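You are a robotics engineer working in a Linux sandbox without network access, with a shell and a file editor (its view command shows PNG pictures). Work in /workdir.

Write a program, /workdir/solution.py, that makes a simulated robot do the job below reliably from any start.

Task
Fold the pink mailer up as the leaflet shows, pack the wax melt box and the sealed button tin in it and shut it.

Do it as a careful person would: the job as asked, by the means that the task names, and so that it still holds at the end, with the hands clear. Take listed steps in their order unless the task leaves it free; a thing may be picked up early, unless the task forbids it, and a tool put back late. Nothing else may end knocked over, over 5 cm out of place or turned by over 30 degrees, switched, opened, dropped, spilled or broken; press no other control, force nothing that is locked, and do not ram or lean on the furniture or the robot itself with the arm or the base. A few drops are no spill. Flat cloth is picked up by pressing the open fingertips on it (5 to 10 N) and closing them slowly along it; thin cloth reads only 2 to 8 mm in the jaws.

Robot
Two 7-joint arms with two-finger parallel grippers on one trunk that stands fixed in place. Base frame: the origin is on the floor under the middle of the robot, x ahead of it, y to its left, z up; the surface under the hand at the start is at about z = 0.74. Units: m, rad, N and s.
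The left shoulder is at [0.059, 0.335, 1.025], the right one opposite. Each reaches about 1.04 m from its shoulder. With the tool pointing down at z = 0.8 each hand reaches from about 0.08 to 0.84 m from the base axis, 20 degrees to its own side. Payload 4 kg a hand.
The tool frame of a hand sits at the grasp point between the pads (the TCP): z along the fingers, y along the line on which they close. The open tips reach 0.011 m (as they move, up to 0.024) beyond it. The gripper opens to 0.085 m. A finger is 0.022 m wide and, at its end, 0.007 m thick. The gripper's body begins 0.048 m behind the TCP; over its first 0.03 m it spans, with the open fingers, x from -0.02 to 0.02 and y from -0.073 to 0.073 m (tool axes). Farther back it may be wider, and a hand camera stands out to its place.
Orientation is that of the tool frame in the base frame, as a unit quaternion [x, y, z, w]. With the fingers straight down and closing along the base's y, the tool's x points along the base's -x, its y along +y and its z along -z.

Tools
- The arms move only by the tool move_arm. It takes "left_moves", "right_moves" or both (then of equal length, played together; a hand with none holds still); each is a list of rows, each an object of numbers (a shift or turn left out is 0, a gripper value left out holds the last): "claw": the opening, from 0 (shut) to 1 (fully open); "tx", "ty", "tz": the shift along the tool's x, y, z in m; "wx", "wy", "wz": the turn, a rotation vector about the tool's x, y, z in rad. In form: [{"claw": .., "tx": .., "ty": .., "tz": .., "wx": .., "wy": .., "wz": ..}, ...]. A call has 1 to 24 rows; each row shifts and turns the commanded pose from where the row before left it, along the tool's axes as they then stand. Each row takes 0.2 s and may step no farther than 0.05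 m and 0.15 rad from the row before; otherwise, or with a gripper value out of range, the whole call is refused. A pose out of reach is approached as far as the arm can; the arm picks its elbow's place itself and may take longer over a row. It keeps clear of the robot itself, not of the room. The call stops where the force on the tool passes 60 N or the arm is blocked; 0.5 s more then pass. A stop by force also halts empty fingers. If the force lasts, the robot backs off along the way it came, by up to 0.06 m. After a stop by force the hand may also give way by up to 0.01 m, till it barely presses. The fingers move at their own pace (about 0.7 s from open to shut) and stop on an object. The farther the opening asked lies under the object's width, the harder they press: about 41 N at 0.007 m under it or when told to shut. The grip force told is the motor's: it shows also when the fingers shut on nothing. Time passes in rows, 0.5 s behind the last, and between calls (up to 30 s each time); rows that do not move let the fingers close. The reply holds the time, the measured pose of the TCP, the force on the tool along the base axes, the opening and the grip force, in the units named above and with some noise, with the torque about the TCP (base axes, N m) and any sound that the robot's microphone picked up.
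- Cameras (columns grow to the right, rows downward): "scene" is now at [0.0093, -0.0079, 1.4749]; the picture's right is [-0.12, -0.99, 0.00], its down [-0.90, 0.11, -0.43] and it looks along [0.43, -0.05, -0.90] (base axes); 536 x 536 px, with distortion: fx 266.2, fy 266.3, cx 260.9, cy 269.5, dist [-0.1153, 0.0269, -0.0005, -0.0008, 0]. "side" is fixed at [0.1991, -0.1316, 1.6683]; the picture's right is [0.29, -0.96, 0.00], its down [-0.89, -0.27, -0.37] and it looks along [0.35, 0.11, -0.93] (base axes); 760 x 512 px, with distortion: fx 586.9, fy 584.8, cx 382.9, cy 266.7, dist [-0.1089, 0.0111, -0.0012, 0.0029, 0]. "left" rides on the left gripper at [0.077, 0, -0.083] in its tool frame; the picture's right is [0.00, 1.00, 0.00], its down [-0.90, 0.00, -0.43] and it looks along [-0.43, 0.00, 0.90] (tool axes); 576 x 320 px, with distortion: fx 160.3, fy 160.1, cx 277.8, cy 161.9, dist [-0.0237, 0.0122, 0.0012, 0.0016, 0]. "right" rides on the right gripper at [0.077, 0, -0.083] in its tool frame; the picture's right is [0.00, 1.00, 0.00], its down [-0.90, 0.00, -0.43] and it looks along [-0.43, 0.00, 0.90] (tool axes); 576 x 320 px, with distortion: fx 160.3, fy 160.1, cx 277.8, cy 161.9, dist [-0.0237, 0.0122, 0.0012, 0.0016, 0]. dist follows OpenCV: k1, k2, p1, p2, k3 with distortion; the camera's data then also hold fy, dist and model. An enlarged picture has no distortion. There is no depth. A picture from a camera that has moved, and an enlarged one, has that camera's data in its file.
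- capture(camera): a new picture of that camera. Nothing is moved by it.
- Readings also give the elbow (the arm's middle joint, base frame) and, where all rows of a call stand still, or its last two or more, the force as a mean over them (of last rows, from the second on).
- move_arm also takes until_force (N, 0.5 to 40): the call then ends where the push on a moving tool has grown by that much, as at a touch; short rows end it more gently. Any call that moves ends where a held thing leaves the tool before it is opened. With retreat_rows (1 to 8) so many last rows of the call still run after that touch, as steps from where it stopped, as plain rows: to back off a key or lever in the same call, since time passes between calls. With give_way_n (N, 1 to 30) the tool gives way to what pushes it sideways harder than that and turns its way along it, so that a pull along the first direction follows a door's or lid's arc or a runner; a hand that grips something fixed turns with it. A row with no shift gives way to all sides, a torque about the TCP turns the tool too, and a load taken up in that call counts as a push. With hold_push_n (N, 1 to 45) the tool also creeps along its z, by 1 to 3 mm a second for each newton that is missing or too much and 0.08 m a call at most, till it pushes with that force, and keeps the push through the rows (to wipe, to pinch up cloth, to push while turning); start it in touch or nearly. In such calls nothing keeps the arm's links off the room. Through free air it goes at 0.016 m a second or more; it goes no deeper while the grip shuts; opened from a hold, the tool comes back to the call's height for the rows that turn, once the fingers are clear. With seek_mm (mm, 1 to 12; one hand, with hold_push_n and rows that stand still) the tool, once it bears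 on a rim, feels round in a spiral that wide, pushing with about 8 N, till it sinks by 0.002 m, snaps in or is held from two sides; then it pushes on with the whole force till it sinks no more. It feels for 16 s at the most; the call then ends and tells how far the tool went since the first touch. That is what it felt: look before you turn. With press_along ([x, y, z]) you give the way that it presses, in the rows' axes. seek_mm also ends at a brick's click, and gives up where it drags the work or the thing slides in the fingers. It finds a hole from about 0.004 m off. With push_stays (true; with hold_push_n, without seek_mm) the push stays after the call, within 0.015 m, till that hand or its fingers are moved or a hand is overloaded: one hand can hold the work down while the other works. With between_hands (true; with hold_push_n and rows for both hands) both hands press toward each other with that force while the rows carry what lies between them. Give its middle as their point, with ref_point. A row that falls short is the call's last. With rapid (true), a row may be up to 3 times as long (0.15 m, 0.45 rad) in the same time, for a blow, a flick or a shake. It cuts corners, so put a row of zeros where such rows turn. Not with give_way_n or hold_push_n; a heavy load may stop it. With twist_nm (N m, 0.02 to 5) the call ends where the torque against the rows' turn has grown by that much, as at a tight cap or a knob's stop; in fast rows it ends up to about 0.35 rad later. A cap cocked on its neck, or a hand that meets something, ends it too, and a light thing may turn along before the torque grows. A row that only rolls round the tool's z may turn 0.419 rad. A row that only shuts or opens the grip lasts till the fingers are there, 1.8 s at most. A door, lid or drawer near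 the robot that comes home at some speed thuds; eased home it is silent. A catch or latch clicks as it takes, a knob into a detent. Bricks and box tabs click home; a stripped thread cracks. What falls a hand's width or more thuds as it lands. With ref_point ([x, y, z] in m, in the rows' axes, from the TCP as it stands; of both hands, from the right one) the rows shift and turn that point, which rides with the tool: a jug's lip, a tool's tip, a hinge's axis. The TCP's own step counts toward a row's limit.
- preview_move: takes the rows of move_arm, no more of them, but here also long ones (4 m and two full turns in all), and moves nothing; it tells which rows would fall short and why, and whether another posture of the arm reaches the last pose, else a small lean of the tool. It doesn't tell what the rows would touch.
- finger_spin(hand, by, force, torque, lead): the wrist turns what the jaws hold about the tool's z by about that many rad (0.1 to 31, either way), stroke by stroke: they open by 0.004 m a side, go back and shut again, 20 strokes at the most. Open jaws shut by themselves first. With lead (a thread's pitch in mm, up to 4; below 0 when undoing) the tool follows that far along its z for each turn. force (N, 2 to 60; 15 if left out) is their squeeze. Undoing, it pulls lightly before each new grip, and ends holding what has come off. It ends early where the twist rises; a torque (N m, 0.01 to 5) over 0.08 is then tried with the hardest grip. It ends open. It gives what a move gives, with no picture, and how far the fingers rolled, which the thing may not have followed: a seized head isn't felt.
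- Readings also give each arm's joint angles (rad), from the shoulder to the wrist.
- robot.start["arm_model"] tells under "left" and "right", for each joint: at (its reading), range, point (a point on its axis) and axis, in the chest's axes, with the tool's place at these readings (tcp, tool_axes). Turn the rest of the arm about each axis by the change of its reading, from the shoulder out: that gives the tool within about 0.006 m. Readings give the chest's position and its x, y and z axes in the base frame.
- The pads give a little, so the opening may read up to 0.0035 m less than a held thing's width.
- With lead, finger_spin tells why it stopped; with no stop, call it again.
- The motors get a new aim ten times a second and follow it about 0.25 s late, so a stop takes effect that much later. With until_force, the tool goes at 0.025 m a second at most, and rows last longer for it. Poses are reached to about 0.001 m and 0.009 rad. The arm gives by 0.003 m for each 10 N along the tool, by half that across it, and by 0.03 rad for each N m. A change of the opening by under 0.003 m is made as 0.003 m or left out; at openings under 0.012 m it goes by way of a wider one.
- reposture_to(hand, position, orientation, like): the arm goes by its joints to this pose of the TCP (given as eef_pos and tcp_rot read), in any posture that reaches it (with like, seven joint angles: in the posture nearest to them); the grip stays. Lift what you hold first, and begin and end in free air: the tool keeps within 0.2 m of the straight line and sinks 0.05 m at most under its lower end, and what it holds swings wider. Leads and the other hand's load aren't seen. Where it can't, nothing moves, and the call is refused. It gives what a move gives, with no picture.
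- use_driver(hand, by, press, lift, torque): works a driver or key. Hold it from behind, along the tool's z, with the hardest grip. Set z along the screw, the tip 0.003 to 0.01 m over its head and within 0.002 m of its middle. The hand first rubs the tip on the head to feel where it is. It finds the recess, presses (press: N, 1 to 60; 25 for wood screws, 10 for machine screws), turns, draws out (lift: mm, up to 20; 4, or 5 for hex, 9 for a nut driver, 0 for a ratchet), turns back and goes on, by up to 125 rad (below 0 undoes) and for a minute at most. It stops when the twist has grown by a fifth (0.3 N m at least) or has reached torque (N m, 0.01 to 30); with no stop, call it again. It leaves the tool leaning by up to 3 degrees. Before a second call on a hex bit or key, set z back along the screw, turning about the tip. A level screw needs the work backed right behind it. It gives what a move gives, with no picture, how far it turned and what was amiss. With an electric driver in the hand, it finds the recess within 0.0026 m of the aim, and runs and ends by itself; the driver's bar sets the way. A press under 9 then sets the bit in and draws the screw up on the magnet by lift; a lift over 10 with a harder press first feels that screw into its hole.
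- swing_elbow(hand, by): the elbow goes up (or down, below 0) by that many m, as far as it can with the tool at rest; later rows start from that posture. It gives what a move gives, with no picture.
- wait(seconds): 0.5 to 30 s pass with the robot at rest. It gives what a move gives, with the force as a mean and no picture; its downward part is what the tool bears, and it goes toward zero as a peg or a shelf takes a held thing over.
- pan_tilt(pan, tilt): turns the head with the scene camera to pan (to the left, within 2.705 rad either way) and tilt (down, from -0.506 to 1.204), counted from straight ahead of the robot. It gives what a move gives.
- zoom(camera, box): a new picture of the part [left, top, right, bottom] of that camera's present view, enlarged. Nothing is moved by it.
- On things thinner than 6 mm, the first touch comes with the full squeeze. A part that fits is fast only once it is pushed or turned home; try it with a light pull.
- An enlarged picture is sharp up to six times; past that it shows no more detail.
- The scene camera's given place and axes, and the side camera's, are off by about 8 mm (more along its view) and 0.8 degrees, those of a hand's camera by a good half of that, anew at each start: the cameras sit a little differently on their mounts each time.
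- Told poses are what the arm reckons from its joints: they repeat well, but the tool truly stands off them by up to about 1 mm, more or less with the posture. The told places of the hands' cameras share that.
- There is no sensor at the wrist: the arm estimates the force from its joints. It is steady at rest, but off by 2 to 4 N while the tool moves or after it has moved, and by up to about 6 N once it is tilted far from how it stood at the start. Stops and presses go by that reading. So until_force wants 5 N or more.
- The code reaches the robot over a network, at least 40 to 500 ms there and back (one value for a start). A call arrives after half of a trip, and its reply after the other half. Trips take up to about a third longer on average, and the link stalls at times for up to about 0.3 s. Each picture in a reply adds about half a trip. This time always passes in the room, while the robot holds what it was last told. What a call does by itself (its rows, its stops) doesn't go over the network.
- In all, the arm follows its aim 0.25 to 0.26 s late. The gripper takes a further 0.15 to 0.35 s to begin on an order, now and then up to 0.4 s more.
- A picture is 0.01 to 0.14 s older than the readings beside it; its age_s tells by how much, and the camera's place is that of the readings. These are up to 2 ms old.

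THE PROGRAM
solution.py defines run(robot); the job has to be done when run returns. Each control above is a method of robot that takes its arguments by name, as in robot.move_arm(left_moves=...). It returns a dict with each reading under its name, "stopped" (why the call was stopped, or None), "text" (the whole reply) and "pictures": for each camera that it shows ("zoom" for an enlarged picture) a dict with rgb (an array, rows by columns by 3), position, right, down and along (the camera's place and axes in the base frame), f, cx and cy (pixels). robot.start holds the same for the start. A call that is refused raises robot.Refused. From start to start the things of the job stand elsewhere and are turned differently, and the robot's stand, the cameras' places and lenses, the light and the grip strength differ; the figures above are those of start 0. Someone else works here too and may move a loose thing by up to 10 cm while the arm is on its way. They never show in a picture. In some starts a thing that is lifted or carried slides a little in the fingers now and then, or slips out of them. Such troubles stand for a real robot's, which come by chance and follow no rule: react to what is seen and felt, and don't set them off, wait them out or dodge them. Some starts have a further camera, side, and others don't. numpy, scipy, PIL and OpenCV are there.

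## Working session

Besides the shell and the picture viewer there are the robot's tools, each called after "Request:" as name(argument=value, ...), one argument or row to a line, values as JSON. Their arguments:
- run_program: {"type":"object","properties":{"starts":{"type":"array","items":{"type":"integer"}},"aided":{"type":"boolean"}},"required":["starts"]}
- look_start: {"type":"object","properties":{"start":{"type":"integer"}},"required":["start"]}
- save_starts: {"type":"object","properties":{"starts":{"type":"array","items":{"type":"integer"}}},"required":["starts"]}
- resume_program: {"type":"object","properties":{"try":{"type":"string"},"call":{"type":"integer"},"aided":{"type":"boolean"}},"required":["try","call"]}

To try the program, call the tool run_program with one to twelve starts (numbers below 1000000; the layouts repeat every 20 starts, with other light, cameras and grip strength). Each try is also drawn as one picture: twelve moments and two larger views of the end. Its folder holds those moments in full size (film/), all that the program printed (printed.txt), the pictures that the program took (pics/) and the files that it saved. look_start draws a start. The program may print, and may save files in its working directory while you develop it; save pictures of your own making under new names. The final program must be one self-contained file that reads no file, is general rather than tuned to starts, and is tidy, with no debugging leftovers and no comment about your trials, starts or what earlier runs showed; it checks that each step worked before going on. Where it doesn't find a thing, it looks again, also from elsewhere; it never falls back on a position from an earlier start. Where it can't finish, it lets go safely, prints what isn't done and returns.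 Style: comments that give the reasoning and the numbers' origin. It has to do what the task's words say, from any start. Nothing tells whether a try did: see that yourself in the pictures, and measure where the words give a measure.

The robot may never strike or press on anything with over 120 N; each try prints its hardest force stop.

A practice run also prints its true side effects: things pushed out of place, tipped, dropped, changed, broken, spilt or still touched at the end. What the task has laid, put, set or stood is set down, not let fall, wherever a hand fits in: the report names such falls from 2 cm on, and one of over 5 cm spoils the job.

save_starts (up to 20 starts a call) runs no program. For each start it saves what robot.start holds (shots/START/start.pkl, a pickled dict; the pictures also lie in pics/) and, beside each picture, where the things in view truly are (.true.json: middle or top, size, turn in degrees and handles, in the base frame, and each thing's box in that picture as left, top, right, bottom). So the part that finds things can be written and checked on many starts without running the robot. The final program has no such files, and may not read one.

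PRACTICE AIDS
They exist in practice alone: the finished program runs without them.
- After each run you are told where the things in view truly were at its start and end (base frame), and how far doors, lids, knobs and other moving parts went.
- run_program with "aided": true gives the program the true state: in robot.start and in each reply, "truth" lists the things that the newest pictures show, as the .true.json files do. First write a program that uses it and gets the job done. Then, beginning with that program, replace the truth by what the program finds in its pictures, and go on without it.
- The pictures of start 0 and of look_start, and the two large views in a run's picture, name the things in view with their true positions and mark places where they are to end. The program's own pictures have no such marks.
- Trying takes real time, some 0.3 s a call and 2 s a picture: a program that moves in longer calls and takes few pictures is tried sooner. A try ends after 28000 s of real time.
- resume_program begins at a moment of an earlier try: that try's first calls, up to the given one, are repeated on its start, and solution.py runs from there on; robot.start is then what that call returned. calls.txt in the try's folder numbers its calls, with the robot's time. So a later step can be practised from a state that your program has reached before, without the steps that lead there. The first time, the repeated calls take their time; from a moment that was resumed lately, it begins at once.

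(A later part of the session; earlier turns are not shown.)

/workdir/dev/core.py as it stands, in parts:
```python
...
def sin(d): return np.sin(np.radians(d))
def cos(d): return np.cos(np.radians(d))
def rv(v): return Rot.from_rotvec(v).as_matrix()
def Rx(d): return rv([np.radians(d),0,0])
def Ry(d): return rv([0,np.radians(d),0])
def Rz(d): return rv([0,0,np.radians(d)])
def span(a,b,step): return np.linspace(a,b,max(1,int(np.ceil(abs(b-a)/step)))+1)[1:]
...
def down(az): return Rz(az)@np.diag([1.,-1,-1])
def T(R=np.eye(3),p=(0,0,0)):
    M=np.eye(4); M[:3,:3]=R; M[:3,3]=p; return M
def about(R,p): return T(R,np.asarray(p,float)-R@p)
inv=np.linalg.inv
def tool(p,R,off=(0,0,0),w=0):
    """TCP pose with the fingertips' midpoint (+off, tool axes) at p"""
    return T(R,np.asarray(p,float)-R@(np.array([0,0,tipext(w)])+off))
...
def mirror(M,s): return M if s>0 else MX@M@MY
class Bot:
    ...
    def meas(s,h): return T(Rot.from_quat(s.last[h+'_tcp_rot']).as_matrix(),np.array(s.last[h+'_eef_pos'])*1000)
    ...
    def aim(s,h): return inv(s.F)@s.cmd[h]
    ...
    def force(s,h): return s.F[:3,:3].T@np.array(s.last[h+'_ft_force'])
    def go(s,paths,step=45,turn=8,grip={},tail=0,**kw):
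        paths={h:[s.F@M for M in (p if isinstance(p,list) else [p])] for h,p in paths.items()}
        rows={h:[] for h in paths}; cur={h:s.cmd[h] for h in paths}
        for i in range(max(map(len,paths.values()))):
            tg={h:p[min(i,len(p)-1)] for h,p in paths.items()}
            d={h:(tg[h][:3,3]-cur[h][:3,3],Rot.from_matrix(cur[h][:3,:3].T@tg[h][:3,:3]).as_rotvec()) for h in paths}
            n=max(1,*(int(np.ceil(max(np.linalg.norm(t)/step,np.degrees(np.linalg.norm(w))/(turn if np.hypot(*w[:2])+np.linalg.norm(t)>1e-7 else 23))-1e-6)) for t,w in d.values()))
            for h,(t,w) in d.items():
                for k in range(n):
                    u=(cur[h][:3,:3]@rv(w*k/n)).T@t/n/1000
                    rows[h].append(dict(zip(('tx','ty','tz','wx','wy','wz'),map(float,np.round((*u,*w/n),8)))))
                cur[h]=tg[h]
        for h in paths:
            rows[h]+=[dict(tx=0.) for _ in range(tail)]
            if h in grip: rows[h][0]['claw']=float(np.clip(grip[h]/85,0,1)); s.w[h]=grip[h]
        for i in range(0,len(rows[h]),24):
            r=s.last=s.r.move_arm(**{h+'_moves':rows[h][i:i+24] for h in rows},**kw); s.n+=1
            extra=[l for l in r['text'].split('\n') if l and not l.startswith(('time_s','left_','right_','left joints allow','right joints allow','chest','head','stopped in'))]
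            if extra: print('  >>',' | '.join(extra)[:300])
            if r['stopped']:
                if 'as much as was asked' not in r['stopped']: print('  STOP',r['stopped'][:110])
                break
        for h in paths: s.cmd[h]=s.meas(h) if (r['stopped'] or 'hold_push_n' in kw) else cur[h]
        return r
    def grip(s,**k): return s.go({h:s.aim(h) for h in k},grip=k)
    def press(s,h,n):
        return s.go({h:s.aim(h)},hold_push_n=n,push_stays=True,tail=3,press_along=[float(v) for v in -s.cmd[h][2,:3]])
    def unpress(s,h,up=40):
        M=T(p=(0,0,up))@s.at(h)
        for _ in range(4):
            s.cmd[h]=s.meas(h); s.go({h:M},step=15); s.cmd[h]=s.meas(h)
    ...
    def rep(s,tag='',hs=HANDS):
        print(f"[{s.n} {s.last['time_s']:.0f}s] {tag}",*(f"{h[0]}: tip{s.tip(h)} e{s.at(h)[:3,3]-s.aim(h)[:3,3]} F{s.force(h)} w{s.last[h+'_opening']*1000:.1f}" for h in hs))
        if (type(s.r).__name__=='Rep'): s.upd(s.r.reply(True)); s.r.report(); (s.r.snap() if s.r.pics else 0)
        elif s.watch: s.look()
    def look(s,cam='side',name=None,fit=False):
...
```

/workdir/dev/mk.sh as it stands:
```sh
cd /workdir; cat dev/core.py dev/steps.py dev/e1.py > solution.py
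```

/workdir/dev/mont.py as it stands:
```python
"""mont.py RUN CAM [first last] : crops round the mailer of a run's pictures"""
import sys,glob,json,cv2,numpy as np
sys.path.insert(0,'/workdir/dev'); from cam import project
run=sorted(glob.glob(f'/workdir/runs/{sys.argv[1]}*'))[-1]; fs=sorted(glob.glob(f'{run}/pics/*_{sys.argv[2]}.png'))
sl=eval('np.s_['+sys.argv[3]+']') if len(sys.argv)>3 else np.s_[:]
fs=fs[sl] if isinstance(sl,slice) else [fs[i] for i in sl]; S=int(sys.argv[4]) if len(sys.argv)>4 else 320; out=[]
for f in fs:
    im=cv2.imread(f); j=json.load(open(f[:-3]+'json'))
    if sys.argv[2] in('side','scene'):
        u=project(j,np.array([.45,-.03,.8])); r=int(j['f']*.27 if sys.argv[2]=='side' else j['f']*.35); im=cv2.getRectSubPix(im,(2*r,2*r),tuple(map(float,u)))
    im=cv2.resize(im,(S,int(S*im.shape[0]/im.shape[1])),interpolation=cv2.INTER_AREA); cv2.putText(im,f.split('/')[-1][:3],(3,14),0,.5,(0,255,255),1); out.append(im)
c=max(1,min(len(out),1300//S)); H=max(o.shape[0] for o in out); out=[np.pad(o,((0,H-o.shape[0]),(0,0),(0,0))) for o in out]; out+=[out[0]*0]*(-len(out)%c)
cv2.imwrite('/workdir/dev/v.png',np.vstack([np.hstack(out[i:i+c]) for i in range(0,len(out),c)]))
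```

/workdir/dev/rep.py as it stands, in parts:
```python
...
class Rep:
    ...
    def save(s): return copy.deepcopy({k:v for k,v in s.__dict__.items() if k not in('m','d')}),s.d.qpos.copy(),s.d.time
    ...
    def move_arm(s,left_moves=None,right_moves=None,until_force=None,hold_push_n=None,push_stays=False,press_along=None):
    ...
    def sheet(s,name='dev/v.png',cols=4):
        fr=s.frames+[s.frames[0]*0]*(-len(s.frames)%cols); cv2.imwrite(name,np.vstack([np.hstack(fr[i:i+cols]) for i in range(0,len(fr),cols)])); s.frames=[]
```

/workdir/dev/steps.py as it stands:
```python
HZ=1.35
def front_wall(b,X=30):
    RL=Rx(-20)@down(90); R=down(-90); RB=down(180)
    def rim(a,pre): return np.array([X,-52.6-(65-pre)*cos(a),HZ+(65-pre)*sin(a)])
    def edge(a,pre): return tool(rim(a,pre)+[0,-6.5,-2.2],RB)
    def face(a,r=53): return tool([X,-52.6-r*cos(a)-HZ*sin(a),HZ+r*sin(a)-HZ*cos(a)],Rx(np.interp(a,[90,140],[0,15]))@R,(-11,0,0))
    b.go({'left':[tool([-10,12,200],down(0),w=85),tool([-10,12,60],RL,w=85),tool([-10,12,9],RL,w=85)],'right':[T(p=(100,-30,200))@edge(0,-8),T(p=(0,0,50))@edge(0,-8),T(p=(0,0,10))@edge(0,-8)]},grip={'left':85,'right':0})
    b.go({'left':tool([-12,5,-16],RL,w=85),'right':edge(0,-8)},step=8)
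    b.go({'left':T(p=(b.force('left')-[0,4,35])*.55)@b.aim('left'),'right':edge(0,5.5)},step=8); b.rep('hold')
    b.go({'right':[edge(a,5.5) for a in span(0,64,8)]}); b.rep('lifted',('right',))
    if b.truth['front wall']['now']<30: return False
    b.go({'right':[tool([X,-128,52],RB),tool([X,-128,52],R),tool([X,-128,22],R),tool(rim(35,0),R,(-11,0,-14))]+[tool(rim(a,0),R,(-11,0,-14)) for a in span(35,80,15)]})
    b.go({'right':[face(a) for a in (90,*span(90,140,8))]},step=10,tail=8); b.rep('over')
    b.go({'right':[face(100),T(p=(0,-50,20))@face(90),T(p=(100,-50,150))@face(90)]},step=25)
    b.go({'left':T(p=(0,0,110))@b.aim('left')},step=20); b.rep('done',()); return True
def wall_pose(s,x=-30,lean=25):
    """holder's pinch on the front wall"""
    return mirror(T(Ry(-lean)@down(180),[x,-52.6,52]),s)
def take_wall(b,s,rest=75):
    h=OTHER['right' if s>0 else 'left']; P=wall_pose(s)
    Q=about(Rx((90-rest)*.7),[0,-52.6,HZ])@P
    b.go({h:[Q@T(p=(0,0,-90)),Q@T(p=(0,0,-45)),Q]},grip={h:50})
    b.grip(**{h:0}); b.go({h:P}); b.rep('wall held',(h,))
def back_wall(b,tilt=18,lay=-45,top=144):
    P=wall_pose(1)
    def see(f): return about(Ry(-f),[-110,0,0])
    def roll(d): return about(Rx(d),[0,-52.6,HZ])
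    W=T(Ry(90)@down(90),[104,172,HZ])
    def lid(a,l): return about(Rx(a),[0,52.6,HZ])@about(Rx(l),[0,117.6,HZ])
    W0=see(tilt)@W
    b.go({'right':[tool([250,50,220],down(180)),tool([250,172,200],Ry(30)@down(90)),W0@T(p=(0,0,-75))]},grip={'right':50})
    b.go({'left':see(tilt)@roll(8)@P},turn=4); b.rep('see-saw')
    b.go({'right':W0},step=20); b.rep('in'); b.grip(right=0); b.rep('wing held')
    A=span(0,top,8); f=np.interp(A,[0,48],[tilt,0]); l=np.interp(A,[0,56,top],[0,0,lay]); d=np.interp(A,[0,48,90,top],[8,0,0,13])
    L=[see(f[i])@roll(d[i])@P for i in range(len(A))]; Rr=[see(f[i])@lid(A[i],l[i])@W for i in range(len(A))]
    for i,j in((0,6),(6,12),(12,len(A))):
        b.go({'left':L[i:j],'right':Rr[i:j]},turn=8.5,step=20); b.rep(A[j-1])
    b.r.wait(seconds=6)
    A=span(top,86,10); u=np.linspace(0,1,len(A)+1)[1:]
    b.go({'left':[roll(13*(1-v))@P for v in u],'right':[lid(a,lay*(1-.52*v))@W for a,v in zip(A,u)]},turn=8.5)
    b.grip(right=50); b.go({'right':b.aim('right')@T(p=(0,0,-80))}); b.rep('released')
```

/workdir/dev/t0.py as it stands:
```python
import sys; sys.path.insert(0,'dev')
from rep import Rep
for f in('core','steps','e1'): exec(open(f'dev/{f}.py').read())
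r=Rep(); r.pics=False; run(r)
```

View /workdir/start0/pics/000_side.png

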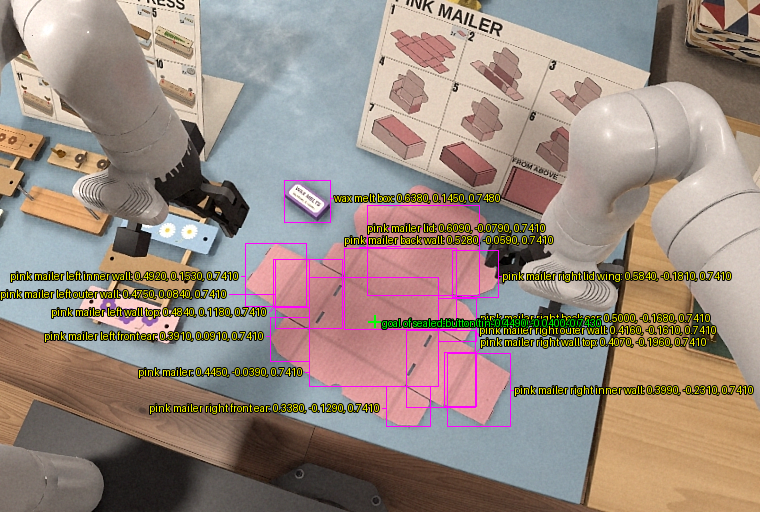

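```bash
cd /workdir; python3 - <<'E'
import re
s=open('dev/steps.py').read()
i=s.index('def front_wall'); j=s.index('def wall_pose')
new='''def drag(b,G,h='left'):
    """slide the blank to the frame G (base axes)"""
    D=inv(b.F)@G; R=down(0); 
    def at(z): return tool([0,0,z],R,w=85)
    b.go({h:[at(200),at(40),at(9)]},grip={h:85})
    b.go({h:at(-4)},step=6); b.rep('pressed',(h,))
    b.go({h:D@at(-4)},step=15,turn=5); b.rep('dragged',(h,))
    b.go({h:[D@at(20),D@at(200)]})
def front_wall(b,X=30):
    RL=Rx(-20)@down(90); R=down(-90); RB=down(180)
    def rim(a,pre): return np.array([X,-52.6-(65-pre)*cos(a),HZ+(65-pre)*sin(a)])
    def edge(a,pre,dz=0): return tool(rim(a,pre)+[0,-6.5,-2.2+dz],RB)
    def face(a,r=53): return tool([X,-52.6-r*cos(a)-HZ*sin(a),HZ+r*sin(a)-HZ*cos(a)],Rx(np.interp(a,[90,140],[0,15]))@R,(-11,0,0))
    b.go({'left':[tool([-10,12,200],down(0),w=85),tool([-10,12,60],RL,w=85),tool([-10,12,9],RL,w=85)],'right':[edge(0,-6,200)@T(p=(100,0,0)),edge(0,-6,50),edge(0,-6,10)]},grip={'left':85,'right':0})
    b.go({'left':tool([-12,5,-16],RL,w=85),'right':edge(0,-6,-1.5)},step=6)
    b.go({'left':T(p=(b.force('left')-[0,4,35])*.55)@b.aim('left')},step=8); b.rep('hold')
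    b.go({'right':edge(0,7,-.7)},step=4)
    b.go({'right':[edge(a,7) for a in span(0,60,3)]}); b.rep('lifted',('right',))
    if b.truth['front wall']['now']<30: return False
    b.go({'right':[tool([X,-128,52],RB),tool([X,-128,52],R),tool([X,-128,22],R),tool(rim(35,0),R,(-11,0,-14))]+[tool(rim(a,0),R,(-11,0,-14)) for a in span(35,80,15)]})
    b.go({'right':[face(a) for a in (90,*span(90,140,8))]},step=10,tail=8); b.rep('over')
    b.go({'right':[face(100),T(p=(0,-50,20))@face(90),T(p=(100,-50,150))@face(90)]},step=25)
    b.go({'left':T(p=(0,0,110))@b.aim('left')},step=20); b.rep('done',()); return True
'''
open('dev/steps.py','w').write(s[:i]+new+s[j:])
E
cat > dev/e1.py <<'E'
def run(robot):
    b=Bot(robot); b.look(fit=True)
    drag(b,T(Rz(-90),[420,-20,740])); b.look(fit=True); print(b.F)
    if not front_wall(b): return
    b.look(fit=True)
    take_wall(b,1); back_wall(b)
E
time python3 dev/t0.py; sh dev/mk.sh
```

```text
[3 5s] pressed l: tip[-0.   0.   2.8] e[-0.   0.   6.7] F[-0.   0.  12.7] w85.2
    C: L.apad-base 14, L.bpad-base 13
    A:  | base [430.    0.  741.3] [-90.  -0.  -0.]
[4 5s] dragged l: tip[18.9 -9.5  2.8] e[-1.1  0.5  6.5] F[-2.   1.  12.4] w85.6
    C: L.apad-base 22, L.bpad-base 20
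    A:  | base [420.8 -18.5 741.3] [-90.  -0.   0.]
[[  0.    1.    0.  420.8]
 [ -1.    0.   -0.  -18.5]
 [ -0.    0.    1.  740. ]
 [  0.    0.    0.    1. ]]
  STOP force
[10 18s] hold l: tip[-11.4   5.8   6.4] e[ 0.1  1.8 18.3] F[ 0.1  3.5 34.7] w87.0 r: tip[  30.4 -129.7   -0.5] e[0.4 0.4 1.9] F[0.7 0.7 3.6] w0.0
    C: L.apad-base 22, L.bpad-base 26, L.cam-R.acpl 4303, L.vis-R.adrv 13, R.apad-table 5, R.body-L.vis 2894, R.bpad-table 2
    A:  | base [417.6 -18.3 741.3] [-86.8  -0.   -0. ]
[12 24s] lifted r: tip[ 29.2 -93.3  54.8] e[-0.7 -5.   5.4] F[-1.3 -9.6 10.4] w0.0
    C: L.apad-base 18, L.bpad-base 18, R.apad-front 3, R.apad-table 5, R.bpad-front 12, R.bpad-table 12
    A: front 57/28 | base [418.2 -18.4 741.3] [-86.5   0.   -0. ]
[14 29s] over l: tip[-11.3   5.3   6.4] e[ 0.1  1.2 18.2] F[ 0.3  2.4 34.5] w87.2 r: tip[ 28.7 -27.5  36.9] e[-1.2 -3.9  3.3] F[-2.3 -7.5  6.3] w0.0
    C: base-Lfrontear 51, base-Rfrontear 51, Lfrontear-Louter 7, L.apad-base 18, L.bpad-base 18, Rfrontear-Router 7, R.afol-front 10, R.apad-front 4, R.bpad-front 7
    A: front 135/81, Lfrontear -11/0, Rfrontear -11/0 | base [418.2 -18.4 741.3] [-86.5  -0.   -0. ]
[16 34s] done
    C: base-Lfrontear 44, base-Rfrontear 44, Lfrontear-Louter 4, L.apad-base 17, L.bpad-base 18, Rfrontear-Router 4, R.afol-front 1, R.apad-front 3, R.bpad-front 6
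    A: front 80/81 | base [418.1 -18.4 741.3] [-86.5   0.    0. ]
[20 38s] wall held l: tip[-19.7 -52.6  30.1] e[ 0.  -0.   0.1] F[ 0.  -0.   0.2] w2.5
    C: L.apad-front 41, L.bpad-front 41 [left j4=2.35]
    A: front 90/81 | base [418.2 -18.4 741.4] [-86.5   0.   -0.1]
[23 46s] see-saw l: tip[-32.9 -56.8  58.4] e[ 0.7 -0.3  2.6] F[ 1.3 -0.5  4.7] w2.5 r: tip[144.3 172.   84.1] e[ 0.  0. -0.] F[ 0. -0.  0.] w50.0
    C: Lfrontear-Louter 12, L.apad-front 46, L.bpad-front 47 [left j4=2.45]
    A: front 82/81, Louter 2/0, Ltop 11/0, Llidwing 2/0 | base [417.5 -10.  775.6] [-85.9 -13.2   0. ]
[24 47s] in l: tip[-33.4 -56.7  56.5] e[ 0.  -0.1  0.5] F[ 0.  -0.1  0.8] w2.5 r: tip[ 73.  172.   60.9] e[-0.  0. -0.] F[0. 0. 0.] w50.0
    C: Lfrontear-Louter 8, L.apad-front 45, L.bpad-front 45 [left j4=2.45]
    A: front 82/81, back -2/0, Ltop 7/0, Linner 4/0, Llidwing 2/0 | base [417.6  -8.5 773.2] [-85.7 -12.1  -0. ]
[25 48s] wing held l: tip[-33.4 -56.7  56.4] e[-0.1 -0.1  0.3] F[-0.2 -0.2  0.5] w2.6 r: tip[ 70.1 172.1  59.7] e[ 0.1  0.1 -0.2] F[ 0.2  0.2 -0.4] w2.5
    C: Lfrontear-Louter 3, L.apad-front 41, L.bpad-front 44, R.apad-Rlidwing 56, R.bpad-Rlidwing 55 [left j4=2.45]
    A: front 85/81, lid -3/0, Ltop 6/0, Linner 5/0, Rlidwing 6/0 | base [417.6  -7.8 775.4] [-85.6 -12.1   2.6]
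[26 50s] 48.0 l: tip[-21.9 -53.9  32.2] e[-2.6 -1.4  2.1] F[-4.8 -2.6  3.9] w2.5 r: tip[ 81.9 133.9  90. ] e[2.2 1.4 0.1] F[4.2 2.6 0.2] w2.3
    C: Lfrontear-Louter 1, L.apad-front 49, L.bpad-front 51, Rfrontear-Router 8, R.apad-Rlidwing 131, R.bpad-Rlidwing 131 [left j4=2.45]
    A: front 92/81, back 42/19, lid 4/0 | base [416.7 -14.5 745.7] [-85.8   1.5   2.1]
[27 52s] 96.0 l: tip[-21.4 -55.5  29.9] e[-1.8 -2.  -0. ] F[-3.4 -3.8 -0.1] w2.6 r: tip[ 81.4  61.5 119.2] e[1.7 2.1 0.6] F[3.2 3.9 1.2] w2.4
    C: L.apad-front 50, L.bpad-front 52, Rfrontear-Router 1, R.apad-Rlidwing 90, R.bpad-Rlidwing 87
    A: front 91/81, back 89/48, lid -15/-2 | base [415.7 -16.6 743.5] [-86.6   0.3   1.8]
[28 53s] 144.0 l: tip[-21.3 -62.8  28.7] e[-1.7 -3.4 -0.5] F[-3.2 -6.4 -0.9] w2.5 r: tip[81.3 -4.7 95.5] e[1.6 3.7 2.2] F[3.  7.  4.1] w2.0
    C: base-Lbackear 41, base-Rbackear 41, Lbackear-Louter 9, L.apad-front 49, L.bpad-front 55, Rbackear-Router 9, R.apad-lid 22, R.apad-Rlidwing 109, R.bpad-Rlidwing 103 [left j4=2.34]
    A: front 78/81, back 132/76, lid -32/-13, Lbackear -9/0, Rbackear -9/0 | base [413.5 -17.9 741.5] [-87.5   0.    0.1]
[31 62s] released l: tip[-19.7 -52.6  30.1] e[ 0.  -0.   0.2] F[-0.  -0.   0.3] w2.6 r: tip[162.9  80.7 115.2] e[ 0.  0. -0.] F[-0.1 -0.  -0. ] w50.0
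    C: base-Lbackear 30, base-Rbackear 30, Lbackear-Louter 6, L.apad-front 50, L.bpad-front 58, Rbackear-Router 6, R.apad-lid 30, R.apad-Rlidwing 269, R.bpad-lid 13, R.bpad-Rlidwing 262 [left j4=2.34]
    A: front 89/81, back 75/77, lid -17/-16 | base [418.2 -18.  741.8] [-86.5  -0.   -0.5]
real	0m26.448s
user	0m26.424s
sys	0m0.104s
```

```bash
cd /workdir; sed -i 's/edge(0,-6,200)@T(p=(100,0,0))/T(p=(100,-30,0))@edge(0,-6,200)/' dev/steps.py; python3 dev/t0.py | grep -v "^    A" | head -12; sh dev/mk.sh
```

```text
[3 5s] pressed l: tip[-0.   0.   2.8] e[-0.   0.   6.7] F[-0.   0.  12.7] w85.2
    C: L.apad-base 14, L.bpad-base 13
[4 5s] dragged l: tip[18.9 -9.5  2.8] e[-1.1  0.5  6.5] F[-2.   1.  12.4] w85.6
    C: L.apad-base 22, L.bpad-base 20
[[  0.    1.    0.  420.8]
 [ -1.    0.   -0.  -18.5]
 [ -0.    0.    1.  740. ]
 [  0.    0.    0.    1. ]]
[10 14s] hold l: tip[-10.4  10.9   6.4] e[-0.1  1.9 18.2] F[-0.1  3.6 34.6] w86.6 r: tip[  30.  -130.1   -0.5] e[0.  0.  1.9] F[0.  0.  3.6] w0.0
    C: L.apad-base 21, L.bpad-base 23, R.apad-table 2, R.bpad-table 2
[12 19s] lifted r: tip[ 30.1 -92.9  54. ] e[ 0.  -4.6  4.7] F[ 0.1 -8.8  8.8] w0.0
    C: L.apad-base 17, L.bpad-base 17, R.apad-front 1, R.apad-table 5, R.bpad-front 11, R.bpad-table 12
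```

Request:
run_program(
  starts=[0],
  aided=true,
)

```text
start 0: the program ran to its end; ended at 87 s after 46 calls; force stops 0; side effects: order box front is still touched; picture: runs/025_start0/film.png
truly, at the start (base frame, m): pink mailer middle [0.445, -0.039, 0.741], turned -104.0 degrees; wax melt box middle [0.638, 0.145, 0.748], turned -112.0 degrees; pink mailer inside top [0.449, -0.04, 0.743], turned -104.0 degrees; sealed button tin middle [0.599, -0.323, 0.748], turned -141.0 degrees; pink mailer right back ear middle [0.5, -0.168, 0.741], turned to 0.0 degrees (shut 90.0, open 0.0); pink mailer right inner wall middle [0.399, -0.231, 0.741], turned to 0.0 degrees (shut 90.0, open 0.0); pink mailer right wall top middle [0.407, -0.196, 0.741], turned to 0.0 degrees (shut 90.0, open 0.0); pink mailer right outer wall middle [0.416, -0.161, 0.741], turned to -0.0 degrees (shut 90.0, open 0.0); pink mailer right lid wing middle [0.584, -0.181, 0.741], turned to 0.0 degrees (shut 90.0, open 0.0); pink mailer right front ear middle [0.338, -0.129, 0.741], turned to -0.0 degrees (shut 90.0, open 0.0); pink mailer back wall middle [0.528, -0.059, 0.741], turned to -0.0 degrees (shut 90.0, open 0.0); pink mailer left inner wall middle [0.492, 0.153, 0.741], turned to 0.0 degrees (shut 90.0, open 0.0); pink mailer left wall top middle [0.484, 0.118, 0.741], turned to 0.0 degrees (shut 90.0, open 0.0); pink mailer left front ear middle [0.391, 0.091, 0.741], turned to -0.0 degrees (shut 90.0, open 0.0); pink mailer lid middle [0.609, -0.079, 0.741], turned to -0.0 degrees (shut 90.0, open 0.0); pink mailer left outer wall middle [0.475, 0.084, 0.741], turned to -0.0 degrees (shut 90.0, open 0.0)
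truly, at the end (base frame, m): pink mailer middle [0.426, -0.024, 0.742], turned -99.0 degrees; wax melt box middle [0.638, 0.145, 0.748], turned -112.0 degrees; pink mailer inside top [0.43, -0.025, 0.743], turned -99.0 degrees; sealed button tin middle [0.599, -0.323, 0.748], turned -141.0 degrees; pink mailer front wall middle [0.374, -0.016, 0.774], turned to 89.8 degrees (shut 90.0, open 0.0); pink mailer right lid wing middle [0.505, -0.144, 0.847], turned to 0.8 degrees (shut 90.0, open 0.0); pink mailer left front ear middle [0.391, 0.096, 0.773], turned to -0.9 degrees (shut 90.0, open 0.0); pink mailer right back ear middle [0.468, -0.145, 0.771], turned to -1.0 degrees (shut 90.0, open 0.0); pink mailer back wall middle [0.486, -0.034, 0.773], turned to 75.5 degrees (shut 90.0, open 0.0); pink mailer left outer wall middle [0.446, 0.1, 0.742], turned to 0.0 degrees (shut 90.0, open 0.0); pink mailer right inner wall middle [0.395, -0.219, 0.742], turned to -0.0 degrees (shut 90.0, open 0.0); pink mailer right wall top middle [0.4, -0.184, 0.742], turned to 0.0 degrees (shut 90.0, open 0.0); pink mailer left back ear middle [0.504, 0.078, 0.772], turned to -1.0 degrees (shut 90.0, open 0.0); pink mailer right front ear middle [0.356, -0.128, 0.773], turned to -0.7 degrees (shut 90.0, open 0.0); pink mailer left wall top middle [0.451, 0.136, 0.742], turned to 1.2 degrees (shut 90.0, open 0.0); pink mailer right outer wall middle [0.406, -0.149, 0.742], turned to 0.1 degrees (shut 90.0, open 0.0)
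truly, parts that move: pink mailer right back ear turns from 90 (shut) to 0 (open) degrees: 0 at the start, -5.2 to 0.2 on the way, -1 at the end; pink mailer right inner wall turns from 90 (shut) to 0 (open) degrees: 0 at the start, 0 to 0 on the way, -0 at the end; pink mailer right wall top turns from 90 (shut) to 0 (open) degrees: 0 at the start, 0 to 0 on the way, 0 at the end; pink mailer right outer wall turns from 90 (shut) to 0 (open) degrees: -0 at the start, -0 to 2.6 on the way, 0.1 at the end; pink mailer right lid wing turns from 90 (shut) to 0 (open) degrees: 0 at the start, 0 to 5 on the way, 0.8 at the end; pink mailer right front ear turns from 90 (shut) to 0 (open) degrees: -0 at the start, -4.3 to -0 on the way, -0.7 at the end; pink mailer back wall turns from 90 (shut) to 0 (open) degrees: -0 at the start, -0.3 to 138.2 on the way, 75.5 at the end; pink mailer left inner wall turns from 90 (shut) to 0 (open) degrees: 0 at the start, 0 to 0 on the way, -0 at the end
[  29.8 -130.3   -0.6] e[-0.2 -0.1  1.7] F[-3.6  1.1  4. ] w0.0
   mailer [-0.2  0.3  1. ] -99.0 0 {}
[15 27s] lifted r: tip[ 30.6 -94.4  52.1] e[ 0.6 -6.1  2.7] F[ -1.9 -11.1   9.6] w0.0
   mailer [-0.2  0.3  1. ] -99.0 0 {'front wall': 55.2}
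[18 35s] over l: tip[-11.2  11.3   5.5] e[ 2.7  9.1 20.9] F[-0.2  4.  31.2] w85.5 r: tip[ 29.8 -24.7  35.6] e[-0.1 -1.2  2. ] F[-1.1 -1.7  4.5] w0.0
   mailer [-0.2  0.3  1. ] -99.0 0 {'front wall': 136.9, 'L front ear': -4.3, 'R front ear': -4.3}
[21 41s] done
   mailer [-1.4 -5.   1. ] -99.0 0 {'front wall': 75.4}
   mailer [-0.  0.  1.] -99.0 0 {'front wall': 75.4}
[26 50s] wall held l: tip[-19.8 -52.2  30.7] e[-0.2  0.2  0.7] F[-0.9  1.6 -0.2] w2.9
   mailer [-0.  0.  2.] -99.0 0 {'front wall': 89.6}
[30 60s] see-saw l: tip[-33.4 -56.8  58. ] e[ 0.2 -0.4  2.1] F[1.4 0.9 3.9] w2.9 r: tip[145.2 172.1  84.6] e[0.8 0.  0.6] F[-0.6  3.   1.9] w50.1
   mailer [-9.  -0.4 34. ] -99.0 13 {'front wall': 81.8, 'L outer wall': 2.8, 'L wall top': 8.1}
[32 62s] in l: tip[-33.3 -56.9  57.7] e[ 0.2 -0.4  1.8] F[1.7 0.7 3.9] w2.9 r: tip[ 73.  171.9  61.4] e[-0.  -0.2  0.5] F[0.2 5.3 2.4] w50.1
   mailer [-9.  -0.4 34. ] -99.0 13 {'front wall': 81.8, 'L outer wall': 2.8, 'L wall top': 8.1}
[34 65s] wing held l: tip[-33.7 -56.4  57.9] e[-0.3 -0.   1.9] F[0.7 0.9 3.5] w2.9 r: tip[ 70.6 171.6  60.6] e[ 0.6 -0.5  0.8] F[-0.   5.1  2.4] w2.9
   mailer [-9.2  0.5 36. ] -99.0 13 {'front wall': 84.3, 'L outer wall': 2.9, 'L wall top': 8.0, 'lid': -2.4, 'R lid wing': 5.0}
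[36 68s] 48.0 l: tip[-21.6 -55.   32.5] e[-2.1 -2.2  2.4] F[-6.2 -4.5  6. ] w3.2 r: tip[ 84.  137.3  91.9] e[4.4 4.6 1.8] F[ 4.5 12.7  4.2] w2.9
   mailer [-2.5 -3.4 10. ] -99.0 7 {'back wall': 27.1, 'front wall': 98.2, 'lid': 14.2, 'R outer wall': 2.6}
[38 71s] 96.0 l: tip[-21.4 -55.4  31. ] e[-2.  -1.8  0.9] F[-5.7 -3.   2. ] w2.9 r: tip[ 84.   63.8 119.2] e[4.3 4.1 0.7] F[ 3.6 12.2  3.8] w3.2
   mailer [-2.5 -3.4  2. ] -99.0 0 {'back wall': 87.7, 'front wall': 89.8, 'lid': -10.9}
[40 74s] 144.0 l: tip[-22.2 -60.9  29.8] e[-2.4 -1.8  0.7] F[-4.7 -2.6  3.4] w2.9 r: tip[82.5 -7.6 99. ] e[2.9 0.6 5.6] F[ 6.   8.3 14.5] w3.2
   mailer [-2.6 -2.4  1. ] -99.0 0 {'back wall': 137.3, 'front wall': 77.3, 'L back ear': -2.6, 'lid': -36.4, 'R back ear': -2.7}
[44 86s] released l: tip[-20.2 -52.7  31.2] e[-0.6 -0.1  1.2] F[-1.9 -2.3  1.7] w2.9 r: tip[163.8  80.7 115.5] e[1.  0.1 0.1] F[-1.2  5.6  2.5] w50.1
   mailer [-1.  -0.2  2. ] -99.0 0 {'back wall': 75.5, 'front wall': 89.8}
```

```bash
cd /workdir; head -12 runs/025_start0/printed.txt; cat runs/025_start0/calls.txt | cut -c1-100 | tail -5; python3 dev/mont.py 025 side '[1,2,4,6,9,13,14,15,16]' 420
```

```text
   mailer [ 0.2 -0.3  1. ] -104.0 0 {}
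[3 6s] pressed l: tip[-0.6  0.5  2.6] e[-0.5  0.4  6.4] F[-1.5 -2.1 12.2] w85.5
   mailer [ 0.2 -0.3  1. ] -104.0 0 {}
[5 8s] dragged l: tip[-10.  -25.3   2.5] e[2.3 3.6 5.9] F[2.4 3.7 8.2] w86.4
   mailer [ -7.2 -16.5   1. ] -99.0 0 {}
  STOP stopped in row 2 (left hand): the held thing left the tool; the commanded pose is now the measured one
   mailer [-0.2  0.3  2. ] -99.0 0 {}
[[ -0.2   1.    0.  430.7]
 [ -1.   -0.2  -0.  -27.1]
 [ -0.    0.    1.  740. ]
 [  0.    0.    0.    1. ]]
[12 20s] hold l: tip[-11.2  11.3   5.5] e[ 2.7  9.1 20.9] F[-0.2  3.9 31.3] w85.5 r: tip[  29.8 -130.3   -0.6] e[-0.2 -0.1  1.7] F[-3.6  1.1  4. ] w0.0
42 80.9 s wait
43 83.0 s move_arm
44 84.9 s move_arm
45 86.1 s move_arm
46 86.4 s capture
```

View /workdir/dev/v.png

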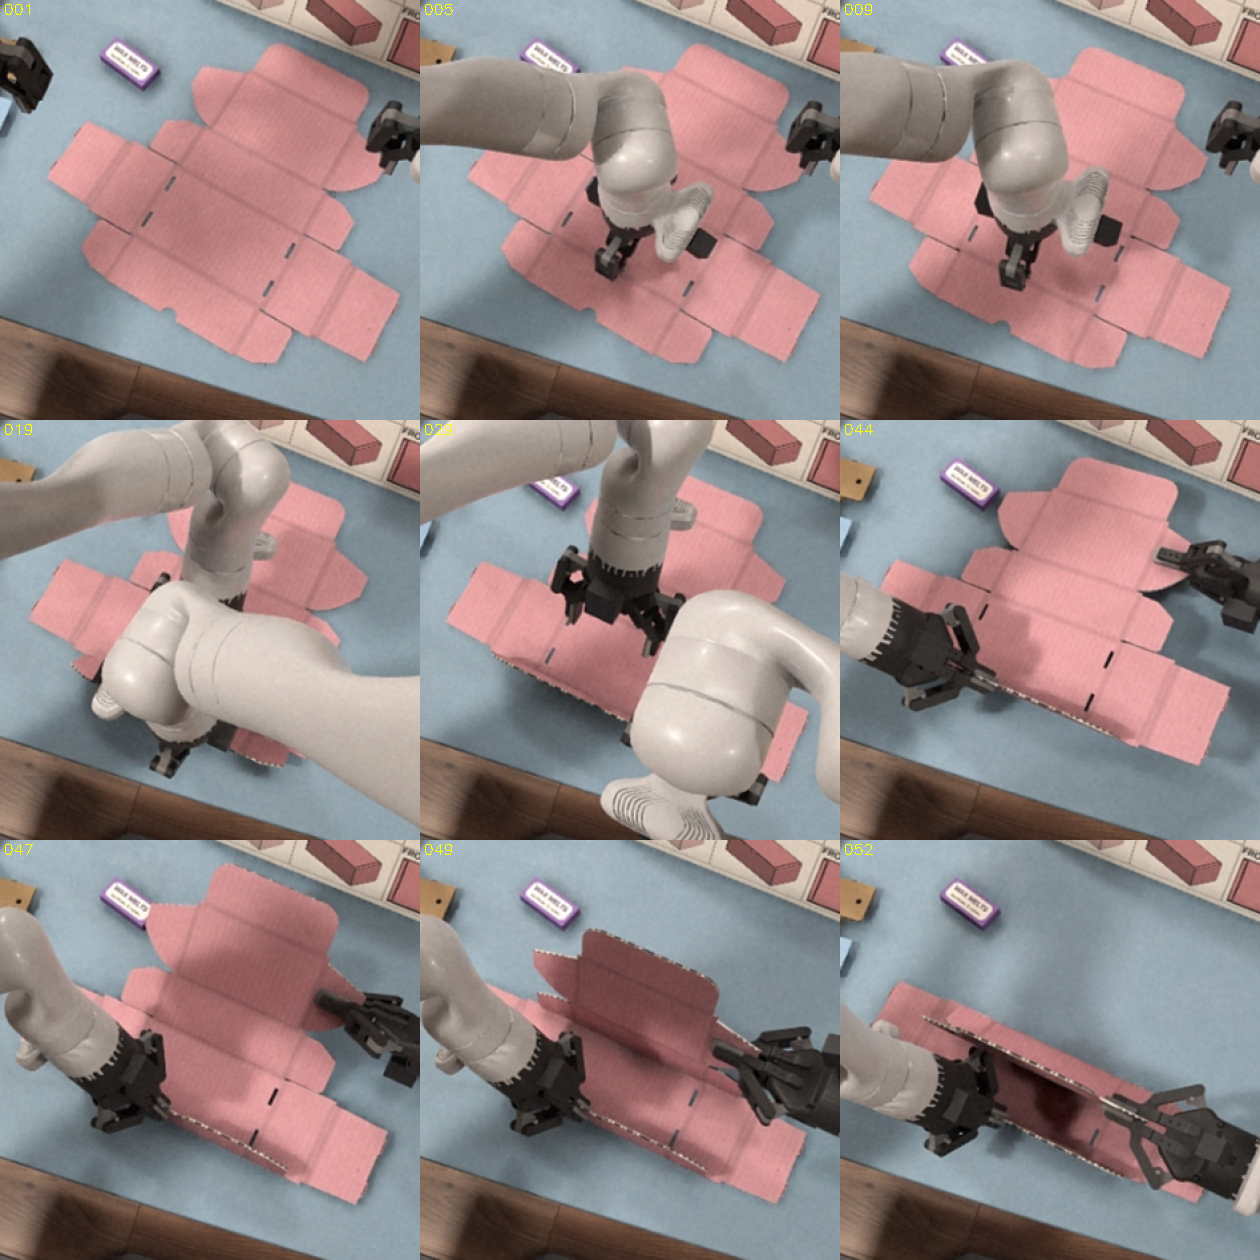

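```bash
cd /workdir; python3 - <<'E'
s=open('dev/core.py').read()
i=s.index('    def go(s'); j=s.index('    def grip(s')
new='''    def go(s,paths,step=45,turn=8,grip={},tail=0,**kw):
        paths={h:[s.F@M for M in (p if isinstance(p,list) else [p])] for h,p in paths.items()}
        N=max(map(len,paths.values())); pick=lambda p,i:p[min(i,len(p)-1)] if isinstance(p,list) else p
        way=[{h:(pick(p,i),pick(grip.get(h),i)) for h,p in paths.items()} for i in range(N)]
        way+=[way[-1]]*tail
        while way:
            rows={h:[] for h in paths}; cur={h:s.cmd[h] for h in paths}; src=[]; w={h:s.w[h] for h in paths}
            for i,tg in enumerate(way):
                d={h:(tg[h][0][:3,3]-cur[h][:3,3],Rot.from_matrix(cur[h][:3,:3].T@tg[h][0][:3,:3]).as_rotvec()) for h in paths}
                n=max(1,*(int(np.ceil(max(np.linalg.norm(t)/step,np.degrees(np.linalg.norm(v))/(turn if np.hypot(*v[:2])+np.linalg.norm(t)>1e-7 else 23))-1e-6)) for t,v in d.values()))
                for k in range(min(n,24-len(src))):
                    src.append(i+(k==n-1))
                    for h,(t,v) in d.items():
                        row=dict(zip(('tx','ty','tz','wx','wy','wz'),map(float,np.round((*cur[h][:3,:3].T@t/n/1000,*v/n),8))))
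                        if tg[h][1] is not None and tg[h][1]!=w[h]: w[h]=tg[h][1]; row['claw']=float(np.clip(w[h]/85,0,1))
                        rows[h].append(row); cur[h]=T(cur[h][:3,:3]@rv(v/n),cur[h][:3,3]+t/n)
                if len(src)==24: break
            r=s.last=s.r.move_arm(**{h+'_moves':rows[h] for h in rows},**kw); s.n+=1; s.w.update(w)
            extra=[l for l in r['text'].split('\\n') if l and not l.startswith(('time_s','left_','right_','left joints allow','right joints allow','chest','head','stopped in'))]
            if extra: print('  >>',' | '.join(extra)[:300])
            for h in paths: s.cmd[h]=s.meas(h) if (r['stopped'] or 'hold_push_n' in kw) else cur[h]
            if r['stopped']:
                if 'as much as was asked' not in r['stopped']: print('  STOP',r['stopped'][:110])
                if 'left the tool' not in r['stopped']: break
                k=int(r['stopped'].split('row ')[1].split()[0]); way=way[([0]+src)[k-1]:]
                for h in paths: s.w[h]=None
            else: way=way[src[-1]:]
        return r
'''
open('dev/core.py','w').write(s[:i]+new+s[j:])
s=open('dev/steps.py').read()
s=s.replace("def back_wall(b,tilt=18,lay=-45,top=144):","def back_wall(b,tilt=18,lay=-50,top=160,out=28):").replace("[8,0,0,13]","[8,0,0,out]").replace("roll(13*(1-v))","roll(out*(1-v))").replace("A=span(top,86,10)","A=span(top,90,10)").replace("lay*(1-.52*v)","lay*(1-.55*v)")
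s+='''def side(s): return 'right' if s>0 else 'left'
def lean(l): return Ry(l)@down(-90)
def ears(b,s,deep=60):
    h=side(s)
    def P(x,y,z=15): return mirror(tool([x+4,y,z],lean(50)),s)
    b.go({h:[P(190,74,90)]},grip={h:0})
    for k in (1,-1):
        b.go({h:[P(170,k*76,25),P(122,k*76)]})
        b.go({h:[P(x,k*y) for x,y in((122,52),(112,36),(100,24),(91,21.6),(deep,21.6))]},step=12,tail=3); b.rep('ear',(h,))
        b.go({h:[P(120,k*15,20),P(170,0,30)]})
    b.rep('ears',())
def swap(b,s):
    """the hand of side -s takes the wall from the hand of side s"""
    h=side(-s); o=side(s); P=wall_pose(s)
    b.go({h:[mirror(T(Ry(-40)@down(180),[-150,-52.6,170]),s)]},grip={h:50})
    b.go({h:[P@T(p=(0,0,-60)),P]}); b.grip(**{h:0}); b.grip(**{o:50})
    b.go({o:[b.aim(o)@T(p=(0,0,-60)),mirror(T(Ry(40)@down(0),[150,-52.6,170]),s)]}); b.rep('swapped')
def strip(a,t1,t2,r):
    """point on the outer face of the inner wall"""
    d=lambda q:np.array([cos(q),0,sin(q)])
    return np.array([93.3,0,HZ])+65*d(a)+6.7*d(a+t1)+r*d(a+t1+t2)+HZ*d(a+t1+t2-90)
def side_wall(b,s,tilt=10,w=44):
    h=side(s); o=side(-s); P=wall_pose(1); m=lambda M:mirror(M,s)
    def see(f): return m(about(Ry(-f),[-100,0,0])@P)
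    def up(p,l=55,w=0,off=0): # upper finger's pad edge at p
        R=lean(l); return m(tool(p,R,(0,w/2+off,0),w))
    b.go({h:up([280,0,60])},grip={h:0})
    b.go({h:up([260,0,9]),o:see(tilt)}); b.go({h:up([205,0,9])}); b.rep('under')
    A=span(0,64,8); f=np.interp(A,[0,24],[tilt,0])
    path=[up(strip(a,.34*a,.26*a,42)+[0,0,0],off=6.2) for a in A]
    b.go({h:[up([205,0,30])]+path[2:],o:[see(tilt/2),see(0)]},step=20); b.rep('up')
    b.go({h:up(strip(64,22,17,36),55,w,6.2)},grip={h:w},tail=3); b.rep('open')
    def jaw(l,z,w=w,x=95.5): return m(tool([x,0,z],lean(l),(0,-w/2,0),w))
    b.go({h:[jaw(55,54,x=108),jaw(50,54)]},step=10); b.rep('jaw')
    b.go({h:[jaw(l,z) for l,z in((35,52),(20,48))]},step=10,turn=5); b.rep('jaw')
    b.go({h:[jaw(l,z) for l,z in((5,40),(0,31))]},step=10,turn=5); b.rep('jaw')
    for v in(36,28,20,13):
        b.go({h:jaw(0,30,v)},grip={h:v},tail=2); b.rep(v,(h,))
    b.go({h:jaw(0,30,9.4,94.7)},grip={h:7},tail=3); b.rep('click')
    b.grip(**{h:30}); b.go({h:T(p=(0,0,90))@b.aim(h)}); b.rep('side done',())
'''
open('dev/steps.py','w').write(s)
E
cat > dev/t1.py <<'E'
import sys,pickle; sys.path.insert(0,'dev')
from rep import Rep
for f in('core','steps'): exec(open(f'dev/{f}.py').read())
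r=Rep(y=15,keep=.61); r.pics=False; b=Bot(r); b.look(fit=True)
front_wall(b); b.look(fit=True); take_wall(b,1); back_wall(b); r.pics=True
ears(b,1); swap(b,-1); ears(b,-1)
pickle.dump((r.save(),b.cmd,b.w,b.F),open('dev/s_ears.pkl','wb')); r.sheet()
E
time python3 dev/t1.py | tail -42
```

```text
[18 35s] see-saw l: tip[-33.  -56.8  58.3] e[ 0.6 -0.3  2.4] F[ 1.2 -0.5  4.4] w2.6 r: tip[144.3 172.   84.1] e[0. 0. 0.] F[ 0. -0.  0.] w50.0
    C: Lfrontear-Louter 12, L.apad-front 44, L.bpad-front 44 [left j4=2.39]
    A: front 82/79, Louter 2/0, Ltop 11/0, Llidwing 2/0 | base [429.8   8.5 775.5] [-89.3 -13.2   0. ]
[19 36s] in l: tip[-33.4 -56.6  56.4] e[ 0.  -0.   0.4] F[ 0.  -0.1  0.7] w2.5 r: tip[ 73.  172.   60.9] e[-0.  0. -0.] F[0. 0. 0.] w50.0
    C: Lfrontear-Louter 8, L.apad-front 45, L.bpad-front 45 [left j4=2.39]
    A: front 82/79, back -2/0, Ltop 7/0, Linner 4/0, Llidwing 2/0 | base [430.1   9.9 773.2] [-89.1 -12.1  -0. ]
[20 37s] wing held l: tip[-33.4 -56.7  56.3] e[-0.1 -0.1  0.2] F[-0.2 -0.1  0.5] w2.5 r: tip[ 70.1 172.1  59.7] e[ 0.1  0.1 -0.2] F[ 0.2  0.2 -0.5] w2.5
    C: Lfrontear-Louter 2, L.apad-front 43, L.bpad-front 44, R.apad-Rlidwing 60, R.bpad-Rlidwing 60 [left j4=2.39]
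    A: front 85/79, lid -4/0, Ltop 6/0, Linner 5/0, Rlidwing 6/0 | base [430.   10.6 775.3] [-89.  -12.1   2.5]
[21 40s] 48.0 l: tip[-21.9 -54.   32.3] e[-2.5 -1.4  2.1] F[-4.8 -2.7  4. ] w2.5 r: tip[ 81.8 133.9  90. ] e[2.1 1.4 0.1] F[4.  2.7 0.2] w2.4
    C: Lfrontear-Louter 1, L.apad-front 48, L.bpad-front 49, Rfrontear-Router 9, R.apad-Rlidwing 82, R.bpad-Rlidwing 82 [left j4=2.39]
    A: front 93/79, back 41/17, lid 4/0 | base [428.7   3.9 746.1] [-89.3   1.5   2.5]
[22 41s] 96.0 l: tip[-21.4 -56.   29.9] e[-1.8 -2.  -0. ] F[-3.4 -3.9 -0.1] w2.6 r: tip[ 81.4  60.4 119.5] e[1.7 2.1 0.7] F[3.2 4.1 1.2] w2.4
    C: L.apad-front 49, L.bpad-front 51, Rfrontear-Router 2, R.apad-Rlidwing 97, R.bpad-Rlidwing 94
    A: front 90/79, back 89/47, lid -13/0 | base [427.5   2.  743.6] [-90.    0.3   1.8]
[23 43s] 160.0 l: tip[-21.8 -71.4  26.1] e[-2.2 -4.9 -0.2] F[-4.1 -9.2 -0.5] w2.4 r: tip[ 81.8 -21.7  78.5] e[2.1 5.2 3.7] F[4.  9.8 6.8] w2.1
    C: base-Lbackear 164, base-Rbackear 164, Lbackear-Louter 8, L.apad-front 46, L.bpad-front 50, Rbackear-Router 8, R.apad-lid 45, R.apad-Rlidwing 249, R.bpad-lid 16, R.bpad-Rlidwing 244 [left j4=2.53 ERR9]
    A: front 64/78, back 141/81, lid -30/-11, Lbackear -40/-15, Rbackear -40/-15 | base [423.1  -0.  742.1] [-91.9   0.    0.9]
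[26 52s] released l: tip[-19.8 -52.6  29.9] e[-0. -0.  0.] F[ 0. -0.  0.] w2.5 r: tip[162.9  73.4 116.6] e[0. 0. 0.] F[-0.1 -0.   0. ] w50.0
    C: base-Lbackear 73, base-Rbackear 73, L.apad-front 49, L.bpad-front 57, R.acpl-Rbackear 10, R.afol-Rbackear 7, R.apad-lid 45, R.apad-Rlidwing 180, R.bpad-lid 10, R.bpad-Rlidwing 173 [left j4=2.53]
    A: front 89/87, back 76/77, lid -20/-19, Lbackear -18/-19, Rbackear -19/-19 | base [430.    0.7 742.2] [-90.   -0.1  -0.7]
[29 60s] ear r: tip[65.5 20.9 15.5] e[ 1.5 -0.7  0.5] F[ 2.8 -1.4  0.9] w0.0
    C: L.apad-front 55, L.bpad-front 54, R.bpad-Rbackear 14
    A: front 90/87, back 75/77, lid -20/-19, Lbackear -19/-19, Rbackear 133/67 | base [431.1   3.8 742.6] [-89.2   0.7  -0.1]
[32 64s] ear r: tip[ 65.6 -20.8  15.1] e[1.6 0.8 0.1] F[3.  1.5 0.3] w0.0
    C: L.apad-front 53, L.bpad-front 51, R.bpad-Rbackear 3, R.bpad-Rfrontear 5
    A: front 90/87, back 76/77, lid -20/-19, Lbackear -19/-19, Rfrontear 139/78, Rbackear 67/67 | base [429.    3.1 742.2] [-90.1   0.2  -0.5]
[33 66s] ears
    C: L.apad-front 43, L.bpad-front 47, R.bpad-Rfrontear 3
    A: front 89/87, back 76/77, lid -20/-19, Lbackear -19/-19, Rfrontear 78/78, Rbackear 67/67 | base [430.    1.4 742.2] [-90.    0.1  -0.8]
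[38 72s] swapped l: tip[-136.4  -52.6  153.8] e[-0. -0.  0.] F[ 0.1  0.  -0.1] w50.0 r: tip[ 19.7 -52.6  29.9] e[0. 0. 0.] F[0. 0. 0.] w2.4
    C: L.apad-front 45, L.bpad-front 46, R.apad-front 56, R.bpad-front 55 [right j7=3.05 ERR31]
    A: front 89/87, back 76/77, lid -20/-19, Lbackear -19/-19, Rfrontear 78/78, Rbackear 67/67 | base [430.    1.5 742.4] [-89.9   0.1  -1. ]
[41 79s] ear l: tip[-65.4  20.8  15.5] e[-1.3 -0.8  0.5] F[-2.6 -1.5  0.9] w0.0
    C: Lfrontear-Louter 2, L.apad-Lbackear 15, R.apad-front 72, R.bpad-front 71 [right j7=2.87]
    A: front 89/87, back 74/77, lid -20/-19, Lbackear 135/69, Rfrontear 78/78, Rbackear 67/67 | base [431.2  -1.  742.9] [-90.6  -0.5  -0.7]
[44 84s] ear l: tip[-65.4 -20.7  14.7] e[-1.4  0.9 -0.2] F[-2.7  1.7 -0.5] w0.0
    C: L.apad-Lbackear 3, L.apad-Lfrontear 5, R.apad-front 53, R.bpad-front 55 [right j7=2.87]
    A: front 89/87, back 76/77, lid -20/-19, Lfrontear 142/80, Lbackear 69/69, Rfrontear 78/78, Rbackear 67/67 | base [428.9  -0.  742.8] [-89.7  -0.1  -1.4]
[45 85s] ears
    C: L.apad-Lfrontear 3, R.apad-front 54, R.bpad-front 54 [right j7=2.87]
    A: front 89/87, back 76/77, lid -20/-19, Lfrontear 80/80, Lbackear 69/69, Rfrontear 78/78, Rbackear 67/67 | base [429.9   1.3 742.6] [-89.9  -0.   -1.4]
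real	0m29.810s
user	0m29.786s
sys	0m0.100s
```

```bash
cd /workdir; grep -l "'front wall': 1[456][0-9]" runs/*/printed.txt; grep -h "'front wall': 1[456][0-9]" -B1 -A3 runs/*/printed.txt | cut -c1-220 | head -50
```

```text
(no output)
```

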